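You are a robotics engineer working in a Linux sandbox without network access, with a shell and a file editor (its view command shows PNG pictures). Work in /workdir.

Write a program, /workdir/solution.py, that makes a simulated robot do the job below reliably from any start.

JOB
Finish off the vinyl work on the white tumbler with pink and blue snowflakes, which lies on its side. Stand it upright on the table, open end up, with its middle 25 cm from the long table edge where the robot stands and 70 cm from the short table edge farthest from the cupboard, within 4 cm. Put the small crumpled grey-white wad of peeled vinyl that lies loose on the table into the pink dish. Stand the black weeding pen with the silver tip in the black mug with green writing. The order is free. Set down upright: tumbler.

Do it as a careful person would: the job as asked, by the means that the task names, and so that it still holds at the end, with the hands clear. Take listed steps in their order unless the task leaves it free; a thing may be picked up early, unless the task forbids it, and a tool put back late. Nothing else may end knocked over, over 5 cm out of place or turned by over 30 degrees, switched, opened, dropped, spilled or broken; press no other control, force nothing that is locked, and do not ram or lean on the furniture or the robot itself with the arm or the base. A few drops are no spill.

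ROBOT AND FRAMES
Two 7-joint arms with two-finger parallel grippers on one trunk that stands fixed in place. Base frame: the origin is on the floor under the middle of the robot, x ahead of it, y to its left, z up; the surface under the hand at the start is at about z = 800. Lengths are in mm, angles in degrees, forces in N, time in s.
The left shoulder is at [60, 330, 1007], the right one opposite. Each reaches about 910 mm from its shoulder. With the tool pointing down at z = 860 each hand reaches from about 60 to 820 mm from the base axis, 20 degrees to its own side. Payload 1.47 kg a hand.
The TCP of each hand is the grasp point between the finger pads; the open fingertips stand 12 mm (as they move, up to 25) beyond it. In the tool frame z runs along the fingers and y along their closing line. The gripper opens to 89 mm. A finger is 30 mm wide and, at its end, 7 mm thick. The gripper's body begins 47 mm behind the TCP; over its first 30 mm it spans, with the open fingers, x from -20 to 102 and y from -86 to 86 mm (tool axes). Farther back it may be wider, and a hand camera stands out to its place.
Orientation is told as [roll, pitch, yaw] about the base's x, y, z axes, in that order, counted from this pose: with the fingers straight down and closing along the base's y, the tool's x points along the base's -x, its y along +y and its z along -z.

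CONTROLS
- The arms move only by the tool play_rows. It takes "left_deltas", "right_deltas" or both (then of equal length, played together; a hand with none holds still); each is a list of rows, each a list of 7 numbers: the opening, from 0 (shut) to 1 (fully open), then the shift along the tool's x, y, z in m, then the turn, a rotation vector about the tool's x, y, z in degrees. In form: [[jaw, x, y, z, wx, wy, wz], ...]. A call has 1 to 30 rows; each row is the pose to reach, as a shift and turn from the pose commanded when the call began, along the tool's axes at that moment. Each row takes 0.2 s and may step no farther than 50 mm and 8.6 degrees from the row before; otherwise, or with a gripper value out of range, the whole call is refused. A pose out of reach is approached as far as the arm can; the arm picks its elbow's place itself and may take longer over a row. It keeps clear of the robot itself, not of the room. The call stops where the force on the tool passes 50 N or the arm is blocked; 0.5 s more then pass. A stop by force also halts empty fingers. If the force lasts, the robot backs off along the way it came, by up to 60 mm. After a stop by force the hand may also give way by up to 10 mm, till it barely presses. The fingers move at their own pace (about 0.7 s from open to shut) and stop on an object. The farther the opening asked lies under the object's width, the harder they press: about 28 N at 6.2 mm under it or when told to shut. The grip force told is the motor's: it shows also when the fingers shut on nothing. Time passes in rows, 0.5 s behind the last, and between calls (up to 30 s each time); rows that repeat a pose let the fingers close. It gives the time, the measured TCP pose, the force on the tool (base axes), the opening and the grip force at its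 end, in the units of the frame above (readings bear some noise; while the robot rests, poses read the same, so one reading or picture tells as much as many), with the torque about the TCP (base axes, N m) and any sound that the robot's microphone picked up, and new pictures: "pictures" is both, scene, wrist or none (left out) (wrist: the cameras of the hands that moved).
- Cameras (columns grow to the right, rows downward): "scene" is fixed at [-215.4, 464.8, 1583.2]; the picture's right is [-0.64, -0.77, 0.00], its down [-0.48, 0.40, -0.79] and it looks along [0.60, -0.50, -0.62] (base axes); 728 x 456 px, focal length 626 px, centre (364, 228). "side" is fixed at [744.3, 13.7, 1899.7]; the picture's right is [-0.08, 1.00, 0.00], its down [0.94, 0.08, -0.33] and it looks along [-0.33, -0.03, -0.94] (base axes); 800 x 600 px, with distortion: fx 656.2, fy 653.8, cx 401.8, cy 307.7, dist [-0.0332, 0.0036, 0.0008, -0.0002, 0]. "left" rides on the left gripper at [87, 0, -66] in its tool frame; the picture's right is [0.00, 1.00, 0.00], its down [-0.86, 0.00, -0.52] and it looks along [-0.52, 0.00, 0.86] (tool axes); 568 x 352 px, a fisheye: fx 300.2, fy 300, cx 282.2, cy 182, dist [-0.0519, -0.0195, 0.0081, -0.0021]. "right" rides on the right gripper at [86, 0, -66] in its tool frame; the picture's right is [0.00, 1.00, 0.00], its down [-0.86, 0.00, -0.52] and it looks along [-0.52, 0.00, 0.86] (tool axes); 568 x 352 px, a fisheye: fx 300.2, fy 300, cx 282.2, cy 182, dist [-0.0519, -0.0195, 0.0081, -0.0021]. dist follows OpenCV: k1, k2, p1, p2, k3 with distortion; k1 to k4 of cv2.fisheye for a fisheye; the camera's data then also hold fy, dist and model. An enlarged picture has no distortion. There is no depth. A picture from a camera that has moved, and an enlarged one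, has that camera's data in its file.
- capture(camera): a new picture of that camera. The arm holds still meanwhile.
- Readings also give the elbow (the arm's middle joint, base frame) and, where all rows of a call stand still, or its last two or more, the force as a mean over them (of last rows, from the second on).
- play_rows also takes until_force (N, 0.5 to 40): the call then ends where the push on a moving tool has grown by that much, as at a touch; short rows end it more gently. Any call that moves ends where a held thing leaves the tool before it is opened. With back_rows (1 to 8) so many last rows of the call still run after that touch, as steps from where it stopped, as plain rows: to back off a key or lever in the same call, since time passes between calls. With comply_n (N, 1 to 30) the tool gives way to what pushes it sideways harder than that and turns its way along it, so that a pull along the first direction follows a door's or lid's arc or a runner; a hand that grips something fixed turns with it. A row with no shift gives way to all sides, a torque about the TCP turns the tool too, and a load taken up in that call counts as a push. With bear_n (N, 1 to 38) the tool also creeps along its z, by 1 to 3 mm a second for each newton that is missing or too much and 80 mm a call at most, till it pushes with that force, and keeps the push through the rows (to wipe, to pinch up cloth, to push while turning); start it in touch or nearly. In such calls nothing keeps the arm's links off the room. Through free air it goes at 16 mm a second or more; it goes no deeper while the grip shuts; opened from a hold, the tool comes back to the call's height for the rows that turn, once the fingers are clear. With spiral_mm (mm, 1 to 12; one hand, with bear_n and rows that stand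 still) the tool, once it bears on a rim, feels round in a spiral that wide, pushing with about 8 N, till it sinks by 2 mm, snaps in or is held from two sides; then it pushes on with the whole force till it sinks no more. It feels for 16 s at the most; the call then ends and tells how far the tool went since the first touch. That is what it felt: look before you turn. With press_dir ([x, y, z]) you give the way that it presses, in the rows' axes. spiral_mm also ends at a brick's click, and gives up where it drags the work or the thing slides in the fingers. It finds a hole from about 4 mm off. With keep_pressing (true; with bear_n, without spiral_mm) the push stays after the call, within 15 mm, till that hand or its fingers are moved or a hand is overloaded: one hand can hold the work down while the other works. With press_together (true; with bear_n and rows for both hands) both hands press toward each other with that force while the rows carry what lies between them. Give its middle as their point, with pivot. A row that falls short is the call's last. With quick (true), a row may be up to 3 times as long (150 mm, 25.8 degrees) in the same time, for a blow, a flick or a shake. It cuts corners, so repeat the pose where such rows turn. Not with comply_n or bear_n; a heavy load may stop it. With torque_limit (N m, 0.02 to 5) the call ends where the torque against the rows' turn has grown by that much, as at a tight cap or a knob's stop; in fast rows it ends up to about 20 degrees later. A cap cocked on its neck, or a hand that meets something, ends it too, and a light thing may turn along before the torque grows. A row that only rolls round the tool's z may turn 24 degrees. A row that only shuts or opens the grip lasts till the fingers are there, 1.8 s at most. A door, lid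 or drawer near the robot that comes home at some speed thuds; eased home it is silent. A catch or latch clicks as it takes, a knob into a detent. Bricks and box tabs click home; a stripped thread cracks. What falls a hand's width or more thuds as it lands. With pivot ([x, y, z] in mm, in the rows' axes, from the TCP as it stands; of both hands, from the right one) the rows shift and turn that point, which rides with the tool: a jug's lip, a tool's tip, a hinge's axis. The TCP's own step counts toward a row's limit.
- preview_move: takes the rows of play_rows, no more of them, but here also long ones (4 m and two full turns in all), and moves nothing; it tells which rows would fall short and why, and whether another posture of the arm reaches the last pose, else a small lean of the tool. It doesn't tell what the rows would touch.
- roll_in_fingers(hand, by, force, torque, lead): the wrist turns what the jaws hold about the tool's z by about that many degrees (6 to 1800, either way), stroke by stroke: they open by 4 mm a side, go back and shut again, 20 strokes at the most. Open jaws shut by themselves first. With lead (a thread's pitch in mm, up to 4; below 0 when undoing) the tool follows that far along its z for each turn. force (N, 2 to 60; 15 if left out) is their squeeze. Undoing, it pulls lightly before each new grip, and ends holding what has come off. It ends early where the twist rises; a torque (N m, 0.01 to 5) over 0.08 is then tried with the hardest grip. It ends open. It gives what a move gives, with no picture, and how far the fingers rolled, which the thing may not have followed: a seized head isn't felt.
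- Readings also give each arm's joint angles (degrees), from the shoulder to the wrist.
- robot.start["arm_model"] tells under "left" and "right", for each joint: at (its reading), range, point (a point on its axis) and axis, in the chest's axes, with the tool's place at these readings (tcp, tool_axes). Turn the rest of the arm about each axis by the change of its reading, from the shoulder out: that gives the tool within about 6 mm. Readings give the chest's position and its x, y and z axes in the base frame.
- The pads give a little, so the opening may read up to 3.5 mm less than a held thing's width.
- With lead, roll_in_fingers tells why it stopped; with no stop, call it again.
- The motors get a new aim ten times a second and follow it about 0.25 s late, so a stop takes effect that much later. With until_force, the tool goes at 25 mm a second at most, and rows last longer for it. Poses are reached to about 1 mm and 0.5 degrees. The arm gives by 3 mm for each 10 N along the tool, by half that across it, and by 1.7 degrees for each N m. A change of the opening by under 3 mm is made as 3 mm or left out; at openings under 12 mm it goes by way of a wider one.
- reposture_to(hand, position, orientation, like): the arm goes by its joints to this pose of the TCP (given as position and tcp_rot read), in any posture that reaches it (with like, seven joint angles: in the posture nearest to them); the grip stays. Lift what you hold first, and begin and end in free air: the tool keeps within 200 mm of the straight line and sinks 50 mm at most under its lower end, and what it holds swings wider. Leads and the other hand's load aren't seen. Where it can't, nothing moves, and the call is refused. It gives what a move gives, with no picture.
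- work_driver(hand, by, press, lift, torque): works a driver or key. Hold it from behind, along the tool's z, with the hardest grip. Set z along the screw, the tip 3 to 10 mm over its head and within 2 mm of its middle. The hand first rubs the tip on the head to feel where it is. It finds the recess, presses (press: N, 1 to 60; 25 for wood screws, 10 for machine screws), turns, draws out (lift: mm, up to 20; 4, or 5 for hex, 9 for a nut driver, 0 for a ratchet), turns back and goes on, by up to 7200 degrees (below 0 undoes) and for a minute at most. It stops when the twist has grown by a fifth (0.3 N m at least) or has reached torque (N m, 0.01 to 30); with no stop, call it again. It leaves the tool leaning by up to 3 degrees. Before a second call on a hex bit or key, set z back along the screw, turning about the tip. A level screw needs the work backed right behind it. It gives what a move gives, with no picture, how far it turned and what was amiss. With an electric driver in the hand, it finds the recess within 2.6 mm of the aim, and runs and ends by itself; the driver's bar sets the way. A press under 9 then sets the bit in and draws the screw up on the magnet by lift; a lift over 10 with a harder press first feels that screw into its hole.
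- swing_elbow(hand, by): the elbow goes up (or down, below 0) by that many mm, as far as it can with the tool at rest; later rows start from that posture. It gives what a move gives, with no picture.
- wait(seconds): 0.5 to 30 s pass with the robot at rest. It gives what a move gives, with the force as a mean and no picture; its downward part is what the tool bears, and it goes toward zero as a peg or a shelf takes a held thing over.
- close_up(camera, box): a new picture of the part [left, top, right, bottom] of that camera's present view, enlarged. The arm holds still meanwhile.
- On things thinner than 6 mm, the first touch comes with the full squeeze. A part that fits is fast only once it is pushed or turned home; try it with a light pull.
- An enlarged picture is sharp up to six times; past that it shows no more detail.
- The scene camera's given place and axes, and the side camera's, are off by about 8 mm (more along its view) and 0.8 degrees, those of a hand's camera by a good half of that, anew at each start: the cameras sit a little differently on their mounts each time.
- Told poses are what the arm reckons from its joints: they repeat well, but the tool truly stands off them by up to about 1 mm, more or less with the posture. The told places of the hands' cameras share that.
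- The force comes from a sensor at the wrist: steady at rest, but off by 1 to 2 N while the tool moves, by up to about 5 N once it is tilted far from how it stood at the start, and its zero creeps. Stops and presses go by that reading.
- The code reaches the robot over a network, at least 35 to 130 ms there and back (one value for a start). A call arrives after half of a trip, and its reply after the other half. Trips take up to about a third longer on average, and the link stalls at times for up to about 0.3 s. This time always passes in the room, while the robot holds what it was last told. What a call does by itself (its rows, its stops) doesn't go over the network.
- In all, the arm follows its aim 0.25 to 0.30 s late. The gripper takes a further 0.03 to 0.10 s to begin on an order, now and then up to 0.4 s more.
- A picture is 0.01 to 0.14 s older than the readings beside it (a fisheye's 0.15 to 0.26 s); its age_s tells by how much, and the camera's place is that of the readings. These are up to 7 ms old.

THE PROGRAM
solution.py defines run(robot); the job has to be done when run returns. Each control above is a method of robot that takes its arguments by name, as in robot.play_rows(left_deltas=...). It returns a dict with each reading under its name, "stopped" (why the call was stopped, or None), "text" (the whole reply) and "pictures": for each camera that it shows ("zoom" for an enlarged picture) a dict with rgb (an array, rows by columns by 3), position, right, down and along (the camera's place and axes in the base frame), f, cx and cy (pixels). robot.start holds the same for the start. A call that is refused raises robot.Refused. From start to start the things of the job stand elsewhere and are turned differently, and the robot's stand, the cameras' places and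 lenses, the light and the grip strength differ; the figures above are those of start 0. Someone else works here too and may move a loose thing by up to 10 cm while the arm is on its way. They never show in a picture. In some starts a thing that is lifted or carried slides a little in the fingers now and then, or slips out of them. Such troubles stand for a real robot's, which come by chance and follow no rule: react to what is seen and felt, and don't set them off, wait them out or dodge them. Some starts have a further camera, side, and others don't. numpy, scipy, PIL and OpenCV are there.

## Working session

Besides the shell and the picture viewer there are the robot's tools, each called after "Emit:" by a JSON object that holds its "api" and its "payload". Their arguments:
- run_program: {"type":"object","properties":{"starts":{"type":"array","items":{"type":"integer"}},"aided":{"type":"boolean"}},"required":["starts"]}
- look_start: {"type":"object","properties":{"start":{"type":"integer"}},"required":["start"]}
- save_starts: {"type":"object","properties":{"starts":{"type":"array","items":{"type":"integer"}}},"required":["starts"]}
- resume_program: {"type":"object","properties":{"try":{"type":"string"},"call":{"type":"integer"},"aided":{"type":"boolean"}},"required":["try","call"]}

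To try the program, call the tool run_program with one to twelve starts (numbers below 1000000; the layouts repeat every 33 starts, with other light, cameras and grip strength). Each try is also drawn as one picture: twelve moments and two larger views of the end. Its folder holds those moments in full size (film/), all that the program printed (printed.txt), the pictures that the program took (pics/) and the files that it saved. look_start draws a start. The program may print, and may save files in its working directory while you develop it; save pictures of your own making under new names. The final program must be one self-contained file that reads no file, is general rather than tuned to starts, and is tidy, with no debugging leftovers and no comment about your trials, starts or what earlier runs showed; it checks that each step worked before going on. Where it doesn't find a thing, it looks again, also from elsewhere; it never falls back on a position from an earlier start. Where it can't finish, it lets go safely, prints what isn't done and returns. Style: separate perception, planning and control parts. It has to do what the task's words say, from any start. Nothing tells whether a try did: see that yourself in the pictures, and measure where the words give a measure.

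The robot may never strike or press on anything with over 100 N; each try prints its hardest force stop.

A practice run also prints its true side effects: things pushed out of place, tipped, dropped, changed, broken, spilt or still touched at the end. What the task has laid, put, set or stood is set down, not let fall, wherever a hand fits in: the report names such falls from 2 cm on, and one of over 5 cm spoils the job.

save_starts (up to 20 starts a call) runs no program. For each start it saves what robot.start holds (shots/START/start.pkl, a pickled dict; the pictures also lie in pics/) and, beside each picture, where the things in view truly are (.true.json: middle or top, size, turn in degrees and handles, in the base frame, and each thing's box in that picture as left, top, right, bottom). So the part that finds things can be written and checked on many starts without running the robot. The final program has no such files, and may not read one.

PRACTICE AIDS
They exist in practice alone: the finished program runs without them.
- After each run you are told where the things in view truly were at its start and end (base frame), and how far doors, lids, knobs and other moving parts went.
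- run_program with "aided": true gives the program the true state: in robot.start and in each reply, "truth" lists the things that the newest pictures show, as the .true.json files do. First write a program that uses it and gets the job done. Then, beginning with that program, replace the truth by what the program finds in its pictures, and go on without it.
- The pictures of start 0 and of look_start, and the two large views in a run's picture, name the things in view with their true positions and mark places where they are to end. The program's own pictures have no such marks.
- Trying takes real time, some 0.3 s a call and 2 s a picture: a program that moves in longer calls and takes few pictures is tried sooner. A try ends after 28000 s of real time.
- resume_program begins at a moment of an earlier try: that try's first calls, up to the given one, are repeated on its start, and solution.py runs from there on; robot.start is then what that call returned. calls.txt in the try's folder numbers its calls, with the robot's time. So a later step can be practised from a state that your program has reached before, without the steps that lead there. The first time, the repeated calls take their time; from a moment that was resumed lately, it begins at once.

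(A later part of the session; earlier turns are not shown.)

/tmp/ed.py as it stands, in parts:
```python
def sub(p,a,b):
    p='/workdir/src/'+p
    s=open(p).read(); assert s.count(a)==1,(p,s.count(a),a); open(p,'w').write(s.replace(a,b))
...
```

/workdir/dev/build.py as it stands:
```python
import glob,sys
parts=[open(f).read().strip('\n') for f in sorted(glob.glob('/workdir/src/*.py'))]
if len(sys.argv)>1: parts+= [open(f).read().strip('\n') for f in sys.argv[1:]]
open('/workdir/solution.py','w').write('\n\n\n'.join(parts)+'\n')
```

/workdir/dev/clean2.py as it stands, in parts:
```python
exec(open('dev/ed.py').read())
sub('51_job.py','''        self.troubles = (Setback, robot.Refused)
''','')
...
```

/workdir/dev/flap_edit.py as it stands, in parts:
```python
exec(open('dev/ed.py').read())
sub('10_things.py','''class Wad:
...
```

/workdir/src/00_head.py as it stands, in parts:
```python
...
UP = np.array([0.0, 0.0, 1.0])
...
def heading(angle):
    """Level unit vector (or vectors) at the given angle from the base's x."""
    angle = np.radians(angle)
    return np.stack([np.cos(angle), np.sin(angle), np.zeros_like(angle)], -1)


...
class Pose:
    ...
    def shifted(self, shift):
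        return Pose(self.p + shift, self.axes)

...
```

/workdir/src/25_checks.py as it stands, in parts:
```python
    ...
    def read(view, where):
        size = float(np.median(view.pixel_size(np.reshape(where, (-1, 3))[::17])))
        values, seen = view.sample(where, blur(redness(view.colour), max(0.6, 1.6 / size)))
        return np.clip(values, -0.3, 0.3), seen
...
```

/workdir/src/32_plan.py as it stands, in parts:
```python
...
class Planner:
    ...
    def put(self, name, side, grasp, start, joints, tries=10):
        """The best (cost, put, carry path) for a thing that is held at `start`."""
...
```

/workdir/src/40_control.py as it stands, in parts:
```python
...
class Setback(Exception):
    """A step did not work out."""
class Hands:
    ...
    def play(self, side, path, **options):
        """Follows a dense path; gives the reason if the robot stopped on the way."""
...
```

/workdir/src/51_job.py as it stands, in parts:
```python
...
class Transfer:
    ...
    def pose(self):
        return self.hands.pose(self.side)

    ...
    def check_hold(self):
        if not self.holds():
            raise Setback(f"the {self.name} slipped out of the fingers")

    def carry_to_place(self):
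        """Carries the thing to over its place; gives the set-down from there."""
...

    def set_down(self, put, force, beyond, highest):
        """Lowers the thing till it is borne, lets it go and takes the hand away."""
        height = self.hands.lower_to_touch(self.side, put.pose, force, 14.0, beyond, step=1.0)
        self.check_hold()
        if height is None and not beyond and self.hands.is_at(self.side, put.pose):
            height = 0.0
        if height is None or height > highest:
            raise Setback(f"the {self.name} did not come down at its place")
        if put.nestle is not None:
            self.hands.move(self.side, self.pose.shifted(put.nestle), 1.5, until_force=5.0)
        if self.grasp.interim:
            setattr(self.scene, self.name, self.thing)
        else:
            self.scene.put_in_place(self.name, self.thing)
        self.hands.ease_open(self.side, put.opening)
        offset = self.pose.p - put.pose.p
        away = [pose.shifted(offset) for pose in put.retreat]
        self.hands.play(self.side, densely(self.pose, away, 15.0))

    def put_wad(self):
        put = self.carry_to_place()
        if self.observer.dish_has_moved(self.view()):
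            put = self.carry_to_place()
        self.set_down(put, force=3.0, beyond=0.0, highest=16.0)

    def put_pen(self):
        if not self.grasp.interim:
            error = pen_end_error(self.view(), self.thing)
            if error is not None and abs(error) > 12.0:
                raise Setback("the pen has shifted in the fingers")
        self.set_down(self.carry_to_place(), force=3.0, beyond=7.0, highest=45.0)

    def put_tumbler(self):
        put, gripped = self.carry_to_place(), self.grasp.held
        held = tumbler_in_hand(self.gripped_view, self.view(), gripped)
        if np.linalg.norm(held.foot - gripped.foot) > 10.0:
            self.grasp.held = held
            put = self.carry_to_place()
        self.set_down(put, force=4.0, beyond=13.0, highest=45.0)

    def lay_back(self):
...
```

```bash
cd /workdir; cat src/00_head.py; cat src/32_plan.py
```

```text
"""Finish the vinyl work: wad into the dish, pen into the mug, tumbler upright.

Parts: geometry helpers, perception (pictures to things), planning (things to
hand poses), control (hand poses to robot calls) and the job that ties them.
Lengths are in mm and angles in degrees, in the robot's base frame.
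"""
import itertools
from dataclasses import dataclass, field

import cv2
import numpy as np
from scipy import ndimage
from scipy.optimize import least_squares
from scipy.spatial.transform import Rotation

SIDES = ("left", "right")
UP = np.array([0.0, 0.0, 1.0])

# The job.
FROM_LONG_EDGE = 250.0
FROM_SHORT_EDGE = 700.0
GOAL_TOLERANCE = 40.0

# The things.
NOMINAL_TABLE_Z = 800.0
TUMBLER_RADIUS, TUMBLER_LENGTH = 37.0, 205.0
TUMBLER_WRAP = 213.0  # with the vinyl that stands over its bottom
DISH_RADIUS, DISH_HEIGHT, DISH_FLOOR_RADIUS, DISH_FLOOR = 54.0, 30.0, 33.0, 4.0
MUG_RADIUS, MUG_HEIGHT, MUG_FLOOR, MUG_HANDLE_REACH = 43.5, 89.0, 12.0, 77.0
PEN_RADIUS, PEN_LENGTH, PEN_CONE = 6.0, 137.0, 24.0
WAD_RADIUS, WAD_HEIGHT = 8.5, 12.0

# The part of the room that is mapped, and the part in which the things are looked for.
SURVEY_LOW, SURVEY_HIGH = (100.0, -800.0), (980.0, 1150.0)
REACH_LOW, REACH_HIGH = (130.0, -700.0), (860.0, 700.0)
LEFT_SHOULDER, DOWNWARD_REACH = (60.0, 330.0), 750.0

# The hand.
FULL_OPENING = 88.8
TOOL_DOWN = np.diag([-1.0, 1.0, -1.0])
CAMERA_PLACE = np.array([87.0, 0.0, -66.0])
CAMERA_TILT = 31.0


# ---------------------------------------------------------------------------
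# Geometry
# ---------------------------------------------------------------------------

def other_side(side):
    return "right" if side == "left" else "left"


def unit(vector):
    vector = np.asarray(vector, float)
    return vector / np.linalg.norm(vector)


def heading(angle):
    """Level unit vector (or vectors) at the given angle from the base's x."""
    angle = np.radians(angle)
    return np.stack([np.cos(angle), np.sin(angle), np.zeros_like(angle)], -1)


def bearing(vector):
    return float(np.degrees(np.arctan2(vector[1], vector[0])))


def wrap(angle):
    return (angle + 180.0) % 360.0 - 180.0


def level_distance(a, b):
    return float(np.hypot(a[0] - b[0], a[1] - b[1]))


def level_distances(points, centre):
    return np.hypot(points[..., 0] - centre[0], points[..., 1] - centre[1])


def at_height(point, z):
    return np.array([point[0], point[1], z], float)


def in_reach(points):
    x, y = LEFT_SHOULDER
    return np.hypot(points[..., 0] - x, np.abs(points[..., 1]) - y) < DOWNWARD_REACH


def turn_about(axis, angle):
    return cv2.Rodrigues(np.asarray(axis, float) * np.radians(angle))[0]


def turn_between(first, second):
    """Rotation vector (degrees, base axes) that takes one frame to the other."""
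    return Rotation.from_matrix(second @ first.T).as_rotvec(degrees=True)


def tool_axes(yaw, tilt=0.0):
    """Fingers down with the camera toward `yaw`, then tipped toward the camera."""
    return turn_about(UP, yaw + 180.0) @ turn_about([0, 1, 0], tilt) @ TOOL_DOWN


@dataclass
class Pose:
    """Place and axes (as columns) of a tool."""
    p: np.ndarray
    axes: np.ndarray

    def shifted(self, shift):
        return Pose(self.p + shift, self.axes)

    def backed(self, distance):
        return self.shifted(-distance * self.axes[:, 2])

    def to_base(self, points):
        return self.p + np.asarray(points) @ self.axes.T

    def to_tool(self, points):
        return (np.asarray(points) - self.p) @ self.axes

    def distance_to(self, other):
        return float(np.linalg.norm(other.p - self.p))

    def angle_to(self, other):
        return float(np.linalg.norm(turn_between(self.axes, other.axes)))

    def steps_to(self, other, length, angle):
        """Poses along the straight way to `other`, no farther apart than given."""
        shift, turn = other.p - self.p, turn_between(self.axes, other.axes)
        count = max(1, int(np.ceil(max(np.linalg.norm(shift) / length,
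                                       np.linalg.norm(turn) / angle))))
        return [Pose(self.p + shift * k / count, turn_about(turn, k / count) @ self.axes)
                for k in range(1, count + 1)]


def read_pose(readings, side):
    turn = Rotation.from_euler("xyz", readings[f"{side}_tcp_rot"], degrees=True)
    return Pose(np.array(readings[f"{side}_position"], float), turn.as_matrix() @ TOOL_DOWN)


# ---------------------------------------------------------------------------
# Planning: grasps, set-downs and the ways between them
# ---------------------------------------------------------------------------

HOVER = 65.0  # how far back the fingers wait over a small thing
NUDGE = 20.0  # how far the dish is slid off a wad that lies under its rim


@dataclass
class Grasp:
    """A way to take a thing; `held` is the thing in the tool's frame.

    An interim grasp serves only to shift the thing to where it can be taken properly.
    """
    cost: float
    pose: Pose
    held: Rod
    opening: float
    width: float
    standoff: float
    interim: bool = False

    @property
    def hover(self):
        return self.pose.backed(self.standoff)


@dataclass
class Put:
    """A way to set a held thing down: straight down by `descent`, on by `nestle`, then away."""
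    cost: float
    pose: Pose
    opening: float
    descent: float
    retreat: list
    nestle: np.ndarray = None

    @property
    def hover(self):
        return self.pose.shifted(self.descent * UP)


def pinch_pose(point, axes, width, floor, gap):
    """The pose whose lowest fingertip edge ends `gap` over the floor, at `point`."""
    slope = axes[2, 0]
    corner = np.array([-np.clip(slope * 30.0, -8.0, 8.0), 0.0, fingertip_reach(width)])
    drop = abs(slope) * (15.0 - abs(corner[0]))
    return Pose(at_height(point, floor + gap + drop) - axes @ corner, axes)


def righted_axes(held, axis, facing):
    """Tool axes that give a held rod this axis, with the fingers toward `facing`."""
    def frame(first, toward):
        second = unit(toward - (toward @ first) * first)
        return np.column_stack([first, second, np.cross(first, second)])
    return frame(axis, heading(facing)) @ frame(held.axis, UP).T


def wad_grasps(scene):
    """Crosswise to the flap: fingers that close along it meet the wad unevenly and roll it."""
    centre = scene.wad.centre
    ball = Rod(centre - UP * WAD_HEIGHT / 2, UP, WAD_HEIGHT, WAD_HEIGHT / 2)
    ways = ((0, 0.0), (10, 0.0), (-10, 0.0), (20, 0.0), (0, 9.0), (0, -9.0))
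    for yaw, (tilt, aside), opening in itertools.product(range(-180, 180, 15), ways, (38, 28)):
        point = centre + aside * heading(yaw)
        pose = pinch_pose(point, tool_axes(yaw, tilt), 16.0, scene.table_z, 1.5)
        cost = 1.5 * abs(tilt) + 3.0 * abs(aside) + 0.03 * abs(yaw) + 1.5 * (38 - opening)
        cost += 50.0 * scene.hides_wad(pose.backed(HOVER).to_base(CAMERA_PLACE))
        if scene.wad_rolls_at is not None:
            cost += 100.0 * np.cos(np.radians(yaw - scene.wad_rolls_at)) ** 2
        elif scene.wad.flap is not None:
            cost += 80.0 * np.sin(np.radians(yaw - scene.wad.flap - 15.0)) ** 2
        yield Grasp(cost, pose, ball.in_tool(pose), opening, 16.0, HOVER)


def wad_puts(scene, grasp):
    dish, held = scene.dish, grasp.held
    spots = [dish.centre] + [dish.centre + 13.0 * heading(a) for a in range(0, 360, 30)]
    spot = max(spots, key=lambda spot: min(
        [level_distance(spot, scrap.centre) for scrap in dish.scraps] + [40.0]))
    taken_tilt = np.degrees(np.arcsin(grasp.pose.axes[2, 0]))
    for yaw, tilt in itertools.product(range(-180, 180, 15), (0, 10, -10, 20, 30)):
        axes = tool_axes(yaw, tilt)
        pose = pinch_pose(spot, axes, grasp.width, scene.table_z + DISH_FLOOR, 3.0)
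        pose = pose.shifted((spot - pose.to_base(held.centre)) * [1, 1, 0])
        cost = 0.7 * abs(tilt - taken_tilt) + 0.4 * abs(tilt)
        yield Put(cost, pose, grasp.width + 11.0, 38.0, [pose.shifted(80.0 * UP)])


def dish_nudges(scene):
    """(cost, poses) by which shut fingers slide the dish off a wad that lies under its rim."""
    centre, wad = scene.dish.centre, scene.wad.centre
    others = [thing for thing in scene.things(without="dish") if thing is not scene.wad]
    for turn, quarter in itertools.product((0, 20, -20, 40, -40), (90, -90)):
        way = heading(bearing(centre - wad) + turn)
        rim = hoops(centre + NUDGE * way + DISH_HEIGHT * UP, UP, DISH_RADIUS)
        gap = min([scene.inside_table(rim).min()] + [each.distance(rim).min() for each in others])
        if gap > 3.0:
            axes = tool_axes(bearing(way) + quarter)
            touch = pinch_pose(centre - (DISH_RADIUS + 9.0) * way, axes, 0.0, scene.table_z,
                               DISH_HEIGHT - 9.0)
            start = touch.shifted(-9.0 * way)
            yield (0.5 * abs(turn) + 2.0 * max(0.0, 20.0 - gap),
                   (start.shifted(70.0 * UP), start, touch.shifted(NUDGE * way)))


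def pen_grasps(scene):
    """Near the rear end and with the camera toward it, so that it is on top in the end."""
    pen = scene.pen
    proper = [(42.0 - lean - opening + 0.5 * abs(reach - 102.0), reach, 0, lean, opening, False)
              for lean, opening, reach in itertools.product((6, 0), (36, 26), (102.0, 110.0, 94.0))]
    interim = [(250.0 + abs(lean), reach, flip, lean, 26, True) for lean, flip, reach
               in itertools.product((0, 20, -20, 35, -35), (0, 180), (75.0, 42.0, 108.0))]
    for cost, reach, flip, lean, opening, is_interim in proper + interim:
        axes = tool_axes(bearing(pen.axis) + flip, -lean)
        pose = pinch_pose(pen.at(reach), axes, 2 * PEN_RADIUS, scene.table_z, 1.2)
        if scene.inside_table(pen.at(reach)) > 6.0:
            yield Grasp(cost, pose, pen.in_tool(pose), opening, 2 * PEN_RADIUS, HOVER, is_interim)


def pen_lay_downs(scene, grasp):
    """Flat on the table again, in the open before the robot."""
    others = scene.things(without="pen") + [scene.clutter] * (scene.clutter is not None)
    puts = []
    for x, y, turn in itertools.product(range(300, 501, 40), range(-240, 241, 40), (0, 60, -60)):
        axes = turn_about(UP, turn) @ grasp.pose.axes
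        pose = Pose(at_height((x, y), scene.table_z + PEN_RADIUS) - axes @ grasp.held.centre, axes)
        points = grasp.held.in_base(pose).spheres()[:, :3]
        gap = min([scene.inside_table(points).min() + 40.0]
                  + [thing.distance(points).min() for thing in others])
        cost = 2.0 * max(0.0, 90.0 - gap) + 0.1 * pose.distance_to(grasp.pose) + 0.2 * abs(y)
        puts.append(Put(cost, pose, grasp.opening, 30.0, [pose.backed(grasp.standoff)]))
    return sorted(puts, key=lambda put: put.cost)[:12]


def pen_puts(scene, grasp):
    """Tip down and leaning; once on the floor it is brought over against the mug's rim."""
    floor = scene.mug.centre + MUG_FLOOR * UP
    for facing, lean in itertools.product(range(-180, 180, 15), (10, 18, 26)):
        axis = UP * np.cos(np.radians(lean)) + heading(facing) * np.sin(np.radians(lean))
        axes = righted_axes(grasp.held, axis, facing)
        rim_offset = (MUG_HEIGHT - MUG_FLOOR) * np.tan(np.radians(lean))
        tip = floor + heading(facing) * (31.0 - rim_offset)
        pose = Pose(tip - axes @ grasp.held.foot, axes)
        back = pose.backed(45.0)
        yield Put(2.0 * (lean - 10), pose, 32.0, MUG_HEIGHT + 22.0,
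                  [back, back.shifted(90.0 * UP)], nestle=4.0 * heading(facing) + 0.7 * UP)


def tumbler_grasps(scene):
    """Across the middle and with the camera toward the mouth."""
    tumbler = scene.tumbler
    if tumbler.stands:
        ways = [(0.0, 115.0, tool_axes(yaw, 80.0)) for yaw in range(-180, 180, 15)]
    else:
        ways = [(0.7 * (5 - lean), reach, tool_axes(bearing(tumbler.axis), -lean))
                for lean, reach in itertools.product((5, 0, -10), (110.0, 125.0, 95.0))]
    for cost, reach, axes in ways:
        pose = Pose(tumbler.at(reach), axes).backed(5.0)
        yield Grasp(cost + 0.8 * abs(reach - 110.0), pose, tumbler.in_tool(pose), FULL_OPENING,
                    2 * TUMBLER_RADIUS, 85.0)


def tumbler_puts(scene, grasp):
    goal = scene.tumbler_goal()
    others = scene.things(without="tumbler")

    def crowding(spot):
        gaps = [thing.distance(spot + 20.0 * UP) - TUMBLER_RADIUS for thing in others]
        return 3.0 * max(0.0, 15.0 - min(gaps, default=1e3)) + level_distance(spot, goal)
    spots = [goal + r * heading(a) for r in (0.0, 12.0, 24.0) for a in range(0, 360, 30)]
    spot = min(spots, key=crowding)
    for facing in range(-180, 180, 15):
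        axes = righted_axes(grasp.held, UP, facing)
        pose = Pose(spot - axes @ grasp.held.foot, axes)
        back = pose.backed(85.0)
        yield Put(0.0, pose, FULL_OPENING, 30.0, [back, back.shifted(110.0 * UP)], nestle=-1.0 * UP)


GRASPS = {"wad": wad_grasps, "pen": pen_grasps, "tumbler": tumbler_grasps}
PUTS = {"wad": wad_puts, "pen": pen_puts, "tumbler": tumbler_puts}
TURN_COSTS = {"wad": 0.04, "pen": 0.08, "tumbler": 0.15}
CARRY_STEPS = {"wad": 16.0, "pen": 40.0, "tumbler": 40.0}


def aimed(axes, target, distance):
    """The pose with these axes whose camera looks at the target from a distance."""
    along = axes @ turn_about([0, 1, 0], -CAMERA_TILT) @ UP
    return Pose(target - distance * along - axes @ CAMERA_PLACE, axes)


def densely(start, poses, length=40.0, angle=7.5):
    path = [start]
    for pose in poses:
        path += path[-1].steps_to(pose, length, angle)
    return path[1:]


class Planner:
    """Chooses among the candidates, given where both arms now stand."""

    TRAVEL_HEIGHT = 295.0  # of the hand's lowest part over the table

    def __init__(self, start, scene):
        self.arms = {side: Arm(start, side) for side in SIDES}
        self.scene = scene
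        self.failed = []  # (side, pose) of grasps and set-downs that came to nothing
        self.rest = {side: self.arms[side].posture(self.rest_pose(side)) for side in SIDES}

    def rest_pose(self, side):
        outward = 1.0 if side == "left" else -1.0
        return Pose(np.array([340.0, 600.0 * outward, NOMINAL_TABLE_Z + 340.0]),
                    tool_axes(35.0 * outward, 15.0))

    def room(self, side, without=None, idle_joints=None):
        """The room for one hand; the other arm rests unless its joints are given."""
        arm = self.arms[other_side(side)]
        joints = self.rest[other_side(side)] if idle_joints is None else idle_joints
        hand = placed(hand_spheres(FULL_OPENING), [arm.forward(joints)[0]])
        idle = np.vstack([arm.spheres(joints), hand[hand[:, 3] > 10.0]])
        return Room(self.scene, self.arms, idle, without)

    def path_cost(self, side, room, joints, path, spheres, least=3.0):
        """Cost of a dense path and the posture at its end."""
        cost = room.cost(placed(spheres, path), least)
        arm = self.arms[side]
        postures = arm.follow(joints, path) if np.isfinite(cost) else None
        if postures is None:
            return np.inf, None
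        links = np.vstack([arm.spheres(posture)[:3] for posture in postures[::2]])
        tight = max(0.0, 25.0 - min(arm.room(posture) for posture in postures))
        return cost + 0.5 * room.cost(links, -25.0) + 1.5 * tight, postures[-1]

    def carry_path(self, start, held, put, height, step):
        """From `start` to over the set-down, with the held thing's underside at a height."""
        def raised(pose):
            lacking = self.scene.table_z + height - held.in_base(pose).lowest
            return pose.shifted(max(0.0, lacking) * UP)
        lifted = raised(start)
        across = [raised(pose) for pose in lifted.steps_to(put.hover, 30.0, 6.0)]
        return densely(start, [lifted] + across + [put.hover], step)

    def put(self, name, side, grasp, start, joints, tries=10):
        """The best (cost, put, carry path) for a thing that is held at `start`."""
        room = self.room(side, without=name)
        loaded = np.vstack([hand_spheres(grasp.width), grasp.held.spheres()])
        ranked = []
        for put in (pen_lay_downs if grasp.interim else PUTS[name])(self.scene, grasp):
            away = densely(put.pose, put.retreat, 25.0)
            cost = (put.cost + TURN_COSTS[name] * start.angle_to(put.pose)
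                    + self.misgiving(side, put.pose)
                    + room.cost(placed(hand_spheres(put.opening), [put.pose] + away), 1.0))
            if np.isfinite(cost) and self.arms[side].may_reach(put.pose):
                ranked.append((cost, put, away))
        ranked.sort(key=lambda entry: entry[0])
        best = (np.inf, None, None)
        for cost, put, away in ranked:
            if cost >= best[0] or (tries <= 0 and best[1]):
                break
            tries -= 1
            for height in (30.0, 45.0, 70.0, 115.0):
                path = self.carry_path(start, grasp.held, put, height, CARRY_STEPS[name])
                aloft = [pose for pose in path if grasp.held.in_base(pose).lowest
                         > self.scene.table_z + 15.0] or path[-1:]
                if room.gap(placed(loaded, aloft)) < (12.0 if height < 100.0 else 3.0):
                    continue
                whole = path + densely(put.hover, [put.pose]) + away
                extra, _ = self.path_cost(side, room, joints, whole, hand_spheres(grasp.width), 1.0)
                if cost + extra < best[0]:
                    best = (cost + extra, put, path)
                break
        return best

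    def pick(self, name, tries=5):
        """The best (side, grasp) after which the thing can also be set down."""
        ranked = []
        for side in SIDES:
            room = self.room(side, without=name)
            for grasp in GRASPS[name](self.scene):
                if not self.arms[side].may_reach(grasp.hover):
                    continue
                way = densely(grasp.hover, [grasp.pose], 20.0)
                cost = (grasp.cost + self.misgiving(side, grasp.pose)
                        + room.cost(placed(hand_spheres(grasp.opening), way)))
                if np.isfinite(cost):
                    ranked.append((cost, side, grasp, room, way))
        ranked.sort(key=lambda entry: entry[0])
        best, left = (np.inf, None, None), dict.fromkeys(SIDES, tries)
        for cost, side, grasp, room, way in ranked:
            if cost >= best[0] or left[side] <= (0 if best[1] else -3 * tries):
                continue
            posture = self.arms[side].posture(grasp.hover)
            if posture is None:
                continue
            extra, posture = self.path_cost(side, room, posture, way, hand_spheres(grasp.opening))
            if posture is None:
                continue
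            left[side] -= 1
            cost += extra + self.put(name, side, grasp, grasp.pose, posture, tries=4)[0]
            if cost < best[0]:
                best = (cost, side, grasp)
        return best[1:]

    def nudge(self):
        """The best (side, poses) to slide the dish off the wad."""
        best = (np.inf, None, None)
        for side, (cost, poses) in itertools.product(SIDES, dish_nudges(self.scene)):
            posture = self.arms[side].posture(poses[0])
            if posture is not None:
                extra, _ = self.path_cost(side, self.room(side, without="dish"), posture,
                                          densely(poses[0], poses[1:], 20.0), hand_spheres(0.0))
                best = min(best, (cost + extra + self.misgiving(side, poses[1]), side, poses),
                           key=lambda entry: entry[0])
        return best[1:]

    def misgiving(self, side, pose):
        """Cost of working close in front of the other shoulder, or as has failed before."""
        shoulder = self.arms[other_side(side)].shoulder
        failures = sum(pose.distance_to(other) < 25.0 and pose.angle_to(other) < 40.0
                       for hand, other in self.failed if hand == side)
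        return 0.25 * max(0.0, 380.0 - level_distance(pose.p, shoulder)) + 60.0 * failures

    def high_pose(self, side, pose):
        """A pose with the same axes, within easy reach and over all on the table."""
        shoulder = self.arms[side].shoulder
        wrist = pose.backed(245.0).p
        offset = (wrist - shoulder) * [1, 1, 0]
        distance = np.linalg.norm(offset)
        shift = unit(offset) * (np.clip(distance, 280.0, 430.0) - distance)
        spheres = placed(hand_spheres(FULL_OPENING), [pose])
        lowest = (spheres[:, 2] - spheres[:, 3]).min()
        return pose.shifted(shift + max(0.0, self.scene.table_z + self.TRAVEL_HEIGHT - lowest) * UP)

    def escapes(self, side, start, joints, opening, idle_joints):
        """Short paths that take the empty hand out of a tight place, best first."""
        room, spheres = self.room(side, idle_joints=idle_joints), hand_spheres(opening)
        least = min(10.0, room.gap(placed(spheres, [start])) - 3.0)
        upright = tool_axes(bearing(start.axes[:, 0] + start.axes[:, 2]), 25.0)
        outward = unit((start.p - self.arms[side].shoulder) * [1, 1, 0])
        ends = [Pose(start.p + rise * UP + reach * outward, axes)
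                for axes in (upright, start.axes) for rise in (110.0, 50.0)
                for reach in (0.0, 80.0, -80.0)]
        for end in ends:
            path = densely(start, [end])
            if room.gap(placed(spheres, path)) >= least and self.arms[side].follow(joints, path):
                yield path

    def route(self, side, start, joints, goal, opening, idle_joints, may_glide):
        """Legs that take the empty hand to `goal`: dense paths or (pose, posture) jumps."""
        arm = self.arms[side]
        room = self.room(side, idle_joints=idle_joints)
        spheres = hand_spheres(opening)
        least = min(15.0, room.gap(placed(spheres, [start, goal])) - 3.0)
        wanted = arm.posture(goal)
        if wanted is None:
            return None

        def ending(posture, path):
            if not np.isfinite(room.cost(placed(spheres, path), least)):
                return None
            postures = arm.follow(posture, path)
            return postures and postures[-1]

        def ways(low):
            high = self.high_pose(side, low)
            return [[low.shifted(rise * UP), high] for rise in (120.0, 60.0, 0.0)]

        ends = room.cost(placed(spheres, [start, goal]), least)
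        over = [start.shifted(90.0 * UP), goal.shifted(90.0 * UP)]
        glides = ([], over, [self.high_pose(side, start), self.high_pose(side, goal)])
        for via in glides if may_glide else ():
            path = densely(start, via + [goal])
            if room.cost(placed(spheres, path), least) <= ends + 10.0:
                posture = ending(joints, path)
                if posture is not None and np.abs(posture - wanted).max() < 25.0:
                    return [path]
        entry = self.high_pose(side, goal)
        posture = arm.posture(entry)
        if posture is None:
            return None
        ups = (densely(start, way) for way in ways(start))
        downs = (densely(entry, [way[0], goal]) for way in ways(goal))
        up = next((path for path in ups if ending(joints, path) is not None), None)
        down = next((path for path in downs if ending(posture, path) is not None), None)
        return up and down and [up, (entry, posture), down]

    def viewpoints(self, target, distance, looks):
        """Reachable (cost, side, pose) that aim a hand's camera at `target`.

        `looks(outward)` gives the (cost, yaw, tilt) to try for an arm that reaches that way.
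        """
        for side, arm in self.arms.items():
            room = self.room(side)
            for cost, yaw, tilt in looks(bearing(target - arm.shoulder)):
                pose = aimed(tool_axes(yaw, tilt), target, distance)
                cost += room.cost(placed(hand_spheres(FULL_OPENING), [pose]), 20.0)
                posture = arm.posture(pose) if np.isfinite(cost) else None
                if posture is not None:
                    cost += (room.cost(arm.spheres(posture)[:3], 0.0) + self.misgiving(side, pose)
                             + max(0.0, 25.0 - arm.room(posture)))
                    if np.isfinite(cost):
                        yield cost, side, pose
```

```bash
cd /workdir; cp -r src exp/src_before_fold; python3 - <<'EOF'
exec(open('dev/ed.py').read())
sub('51_job.py','''    def set_down(self, put, force, beyond, highest):
        """Lowers the thing till it is borne, lets it go and takes the hand away."""
''','''    def touch_down(self, put, force, beyond, highest):
        """Lowers the thing till it is borne."""
''')
sub('51_job.py','''            raise Setback(f"the {self.name} did not come down at its place")
        if put.nestle is not None:
''','''            raise Setback(f"the {self.name} did not come down at its place")

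    def fold_overhang(self):
        """Rubs the tumbler round on the table, or the vinyl under it would spring at release."""
        middle = self.pose.shifted(0.5 * UP)
        circles = [middle.shifted(3.5 * heading(angle)) for angle in range(0, 720, 60)]
        self.hands.play(self.side, circles + [middle], until_force=15.0)
        self.check_hold()

    def release(self, put):
        """Lets the thing go and takes the hand away."""
        if put.nestle is not None:
''')
sub('51_job.py','''        self.set_down(put, force=3.0, beyond=0.0, highest=16.0)
''','''        self.touch_down(put, force=3.0, beyond=0.0, highest=16.0)
        self.release(put)
''')
sub('51_job.py','''        self.set_down(self.carry_to_place(), force=3.0, beyond=7.0, highest=45.0)
''','''        put = self.carry_to_place()
        self.touch_down(put, force=3.0, beyond=7.0, highest=45.0)
        self.release(put)
''')
sub('51_job.py','''        self.set_down(put, force=4.0, beyond=13.0, highest=45.0)
''','''        self.touch_down(put, force=4.0, beyond=13.0, highest=45.0)
        self.fold_overhang()
        self.release(put)
''')
sub('32_plan.py','nestle=-1.0 * UP)','nestle=-1.5 * UP)')
EOF
cat exp/spy.py; cat src/25_checks.py; ls runs | tail -20
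```

```text
# ---- dev logging ----
import pickle, time, sys, traceback
np.set_printoptions(precision=1,suppress=True,linewidth=200)
LOGF=open('trace.txt','w'); LOG=[]; TR=[None]; T0=time.time()
def say(*a): print(*a,file=LOGF,flush=True)
NAMES={'wad':'vinyl wad','pen':'weeding pen','tumbler':'snowflake tumbler','dish':'scrap dish','mug':'steel mug'}
class Spy:
    def __init__(s,r): s.r=r; s.start=r.start; s.Refused=r.Refused; s.n=0; s.truth=[]
    def __getattr__(s,n):
        def f(**k):
            s.n+=1
            try: o=getattr(s.r,n)(**k)
            except s.Refused as e: say('  #',s.n,n,'REFUSED',str(e)[:200]); raise
            s.truth=o.get('truth',s.truth)
            if n in('play_rows','reposture_to'):
                h=k.get('hand') or ('left' if 'left_deltas' in k else 'right')
                say('  #',s.n,o['t'],n[:4],h[0],len(k.get(h+'_deltas',[])),o[h+'_position'],'F',o[h+'_ft_force'],'w',o[h+'_grip_width'],o[h+'_finger_force'],(o['stopped'] or '')[:90],*[l for l in o['text'].split('\n') if not l.startswith(('left','right','chest','t:','truth','stop'))])
                t=TR[0]
                if t and t.trail and t.side==h and 'truth' in o and t.hands.opening[h]==0:
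                    P=read_pose(o,h); T=[x for x in o['truth'] if x['name']==NAMES[t.name]]
                    if T: x=min(T,key=lambda x:np.linalg.norm(P.p-x['centre'])); say('     IN',t.name,P.to_tool(x['centre']),'tilt',x['tilt'],'z',x['foot_top_z'][0])
            if n=='preview_move' and 'every row' not in o['text']: say('  #',s.n,'preview',o['text'][:260])
            return o
        return f
def brief(x):
    if isinstance(x,Rod): return f'Rod{x.centre} b{bearing(x.axis):.0f} z{x.axis[2]:.2f}'
    if isinstance(x,Mug): return f'Mug{x.centre} h{x.handle}'
    if isinstance(x,(Wad,Dish)): return f'{x.centre}'
    if isinstance(x,Pose): return f'P{x.p} x{bearing(x.axes[:,0]):.0f} z{bearing(x.axes[:,2]):.0f} t{np.degrees(np.arccos(-x.axes[2,2])):.0f}'
    if isinstance(x,(Grasp,Put)): return f'{type(x).__name__} {brief(x.pose)} o{x.opening}'
    if isinstance(x,(float,np.floating)): return f'{x:.3g}'
    if isinstance(x,np.ndarray): return str(x) if x.size<13 else '..'
    if isinstance(x,(tuple,list)): return '('+' '.join(map(brief,x))+')' if len(x)<7 and not any(isinstance(e,list) and len(e)>4 for e in x) else '('+' '.join(brief(e) for e in x if not isinstance(e,list))[:150]+')' if isinstance(x,tuple) else f'[{len(x)}]'
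    if isinstance(x,(View,Grid,Scene)): return ''
    return str(x)[:40]
def logged(fn,name,args=False):
    def g(*a,**k):
        t=time.time(); G=globals().get(name,fn); r=fn(*a,**k); info=getattr(G,'info','')
        say(name,*([brief(x) for x in a if isinstance(x,(str,Pose))] if args else []),'->',brief(r),brief(info),f'{time.time()-t:.1f}s' if time.time()-t>1 else ''); return r
    return g
for n in('calibrate','find_edges','find_dish','find_mug','find_pen','find_wad','find_wad_under_rim','find_flap','find_lying_tumbler','find_standing_tumbler','foot_is_open','dish_contents','tumbler_is_unmoved','tumbler_in_hand','slide_by_print','slide_by_mouth','pen_end_error','parallax_rise','pen_is_in_mug','shows_print'):
    globals()[n]=logged(globals()[n],n)
for k in FINDERS: FINDERS[k]=globals()[FINDERS[k].__name__]
for c,ns in((Planner,('pick','nudge')),(Observer,('confirm','lies_on_table','sees_wad_under_rim','mug_is_unmoved','is_in_place')),(Hands,('lower_to_touch',)),(Transfer,('carry_to_place',))):
    for n in ns: setattr(c,n,logged(getattr(c,n),n,True))
_travel=Pilot.travel
def travel(s,side,goal):
    r=_travel(s,side,goal)
    if not r: say('TRAVEL FAILED',side,brief(goal))
    return r
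Pilot.travel=travel
_route=Planner.route
def route(s,**k):
    r=_route(s,**k)
    if not r: say('NO ROUTE',k['side'],brief(k['start']),brief(k['goal']))
    return r
Planner.route=route
_view=Observer.view
def view(s,side,picture=None):
    f=sys._getframe(1); names=[]
    while f and f.f_code.co_name not in('attempt','work'): names.append(f.f_code.co_name); nm=f.f_locals.get('name'); names+=[nm] if isinstance(nm,str) and nm not in names else []; f=f.f_back
    tag='/'.join(n for n in names[::-1] if n not in('view','view_from','views_of','look_down','<listcomp>','g','run','trun','locate','succeeds','<genexpr>'))
    picture=picture or s.hands.picture(side)
    LOG.append(dict(tag=tag,cam=side,pic=picture,st={k:v for k,v in s.hands.readings.items() if k not in('pictures','text')}))
    T=[t for t in s.hands.robot.truth if t['name'] in NAMES.values()]
    say('VIEW',len(LOG)-1,side,tag,*([f"{t['name'][-4:]}{[int(v) for v in t['centre']]}{int(t['yaw'])}/{t['tilt']}".replace(' ','') for t in T] if 'sweep' not in tag and 'zoom' not in tag else []))
    return _view(s,side,picture)
Observer.view=view
_trun=Transfer.run
def trun(s):
    TR[0]=s; say('=====',s.name)
    try: _trun(s)
    except Exception as e: say('SETBACK',repr(e)); raise
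Transfer.run=trun
def run(robot):
    job=Job(Spy(robot))
    try: job.work()
    finally:
        pickle.dump(LOG,open('log.pkl','wb'))
        pickle.dump(({s:(c.mount,c.tint) for s,c in job.observer.cameras.items()},job.scene.table_z,(job.scene.long_edge,job.scene.short_edge)),open('cal.pkl','wb'))
        job.finish(); say('real',time.time()-T0)
# ---------------------------------------------------------------------------
# Perception: things at the hand and in their places
# ---------------------------------------------------------------------------

def facing_wall(tumbler, view):
    """Points of the tumbler's wall that the view sees squarely."""
    toward = view.position - tumbler.foot
    toward = unit(toward - (toward @ tumbler.axis) * tumbler.axis)
    ring = heading(np.arange(-45.0, 46.0, 5.0))[:, :2] @ [toward, np.cross(tumbler.axis, toward)]
    along = tumbler.at(np.arange(20.0, tumbler.length - 10.0, 3.0))
    points = (along[:, None] + tumbler.radius * ring).reshape(-1, 3)
    return points[view.sample(points)[1]]


def shows_print(view, tumbler):
    points = facing_wall(tumbler, view)
    return len(points) > 100 and redness(view.sample(points)[0]).std() > 0.07


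def print_likeness(first, points, second, places):
    """How alike the print is at `points` in one view and at each set of `places` in another."""
    def read(view, where):
        size = float(np.median(view.pixel_size(np.reshape(where, (-1, 3))[::17])))
        values, seen = view.sample(where, blur(redness(view.colour), max(0.6, 1.6 / size)))
        return np.clip(values, -0.3, 0.3), seen
    wanted, _ = read(first, points)
    values, seen = read(second, places)
    share = seen / (seen.sum(axis=-1, keepdims=True) + 1e-6)
    wanted, values = (v - (v * share).sum(axis=-1, keepdims=True) for v in (wanted, values))
    spreads = [(v ** 2 * share).sum(axis=-1) + 1e-4 for v in (wanted, values)]
    likeness = (wanted * values * share).sum(axis=-1) / np.sqrt(spreads[0] * spreads[1])
    return likeness * ramp(seen.mean(axis=-1), 0.2, 0.4)


def tumbler_is_unmoved(before, now, tumbler):
    points = facing_wall(tumbler, now)
    points = points[before.sample(points)[1]]
    if len(points) < 100:
        return False
    shifts = Grid.around(np.zeros(2), 6.0, 1.5).points(0.0).reshape(-1, 1, 3)
    return print_likeness(before, points, now, points + shifts).max() > 0.5


def after_slides(points, slides):
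    """Points in a tool's frame after each slide: a turn about y and shifts along x and z."""
    turns = Rotation.from_euler("y", slides[:, :1], degrees=True).as_matrix()
    shifts = np.c_[slides[:, 1], np.zeros(len(slides)), slides[:, 2]]
    return points @ turns.transpose(0, 2, 1) + shifts[:, None]


def slide_by_print(gripped, now, held):
    """A small slide of the held tumbler since the view `gripped`, or None."""
    points = facing_wall(held.in_base(gripped.tool), gripped)[::2]
    best = np.zeros(3)
    for step in (3.0, 0.75):
        slides = best + step * np.array(list(itertools.product(range(-4, 5), repeat=3)))
        places = now.tool.to_base(after_slides(gripped.tool.to_tool(points), slides))
        likeness = print_likeness(gripped, points, now, places)
        best = slides[np.argmax(likeness - 0.004 * np.linalg.norm(slides, axis=1))]
    return best if likeness.max() > 0.83 else None


def slide_by_mouth(view, held):
    """A slide that has brought the held tumbler's steel rim into view, or None."""
    slides = np.array(list(itertools.product(
        np.arange(-15.0, 30.0, 1.0), np.arange(-54.0, 10.0, 1.5), np.arange(-9.0, 22.0, 1.5))))
    too_near = blur(lightness(view.colour), 1.5) < 0.07
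    view.clear[cv2.dilate(np.uint8(too_near), disc(7)) > 0] = 0
    sharpness = 0.0
    for depth, radius in ((0.0, TUMBLER_RADIUS - 3.0), (2.0, TUMBLER_RADIUS)):
        ring, wider = (view.tool.to_base(after_slides(
            hoops(held.at(held.length - depth), held.axis, each), slides))
            for each in (radius, radius + 1.0))
        sharpness += edge_strength(view, ring, wider - ring)
    return slides[np.argmax(sharpness)] if sharpness.max() > 2.0 else None


def tumbler_in_hand(gripped, now, held):
    """The held tumbler in the tool's frame after any slide since the view `gripped`."""
    slide = slide_by_print(gripped, now, held)
    if slide is None:
        slide = slide_by_mouth(now, held)
    if slide is None:
        return held
    turn, along, out = slide
    return held.in_base(Pose(np.array([along, 0.0, out]), turn_about([0, 1, 0], turn)))


def pen_end_error(view, pen):
    """How far beyond its expected place the pen's rear end shows; None where no pen shows."""
    along = np.arange(pen.length - 60.0, pen.length + 30.0, 0.5)
    line = pen.at(along)
    aside = unit(np.cross(pen.axis, view.position - pen.at(pen.length)))
    light = np.array([np.log(lightness(view.sample(line + offset * aside)[0]))
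                      for offset in (-1.5, 0.0, 1.5)]).mean(axis=0)
    steps = np.convolve(light, np.r_[np.ones(16), -np.ones(16)] / 16, "valid")
    crests = np.flatnonzero((steps > 0.55) & (steps == ndimage.maximum_filter1d(steps, 13)))
    return along[crests[-1] + 16] - pen.length if len(crests) else None


def pen_is_in_mug(view, mug):
    """Whether a view from above shows the black pen against the mug's light inside."""
    centre, _ = fit_rim([view], mug.centre)
    grid, z = Grid.around(centre, MUG_RADIUS, 0.5), centre[2] + MUG_HEIGHT
    colour, seen = view.map(grid, z)
    seen &= level_distances(grid.points(z), centre) < MUG_RADIUS - 4.0
    patches = kernel_mean(np.log(lightness(colour)), seen, ring_kernel(grid, 0.0, 1.5), 0.9)
    return bool(np.nanmin(patches) < np.nanmedian(patches) - 1.25)
037_start26
037_start27
037_start28
037_start29
037_start30
037_start31
037_start32
038_start23
038_start24
038_start25
038_start27
038_start30
038_start74
039_start23
040_start23
041_start23
042_start23
043_start23
044_start23
045_start23
```

```bash
cd /workdir; python3 dev/build.py exp/spy.py; python3 -c "import ast;ast.parse(open('solution.py').read())"; cat dev/lint.py | head -30
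```

```text
import ast,builtins,re,symtable,collections
src=open('/workdir/solution.py').read(); tree=ast.parse(src)
top=symtable.symtable(src,'s','exec')
glob={s.get_name() for s in top.get_symbols() if s.is_assigned() or s.is_imported() or s.is_namespace()}
def walk(t):
    for s in t.get_symbols():
        if s.is_global() and s.is_referenced() and s.get_name() not in glob and not hasattr(builtins,s.get_name()): print('undefined',t.get_name(),s.get_name())
    for c in t.get_children(): walk(c)
walk(top)
words=collections.Counter(re.findall(r'[A-Za-z_]\w*',src))
for n in ast.walk(tree):
    if isinstance(n,(ast.FunctionDef,ast.ClassDef)) and words[n.name]<2: print('unused def',n.name)
    if isinstance(n,ast.FunctionDef):
        st={x.id for x in ast.walk(n) if isinstance(x,ast.Name) and isinstance(x.ctx,ast.Store)}|{a.arg for a in n.args.args}
        ld={x.id for x in ast.walk(n) if isinstance(x,ast.Name) and isinstance(x.ctx,ast.Load)}
        for v in st-ld-{'_','self'}: print('unused local',n.name,v)
for g in glob:
    if words[g]<2: print('unused global',g)
attrs={x.attr for x in ast.walk(tree) if isinstance(x,ast.Attribute) and isinstance(x.ctx,ast.Store)}
ld={x.attr for x in ast.walk(tree) if isinstance(x,ast.Attribute) and isinstance(x.ctx,ast.Load)}
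print('attrs never read',attrs-ld)
print('long',[i+1 for i,l in enumerate(src.split('\n')) if len(l)>100], 'trailing',[i+1 for i,l in enumerate(src.split('\n')) if l!=l.rstrip()], 'blank3', len(re.findall(r'\n\n\n\n',src)))
```

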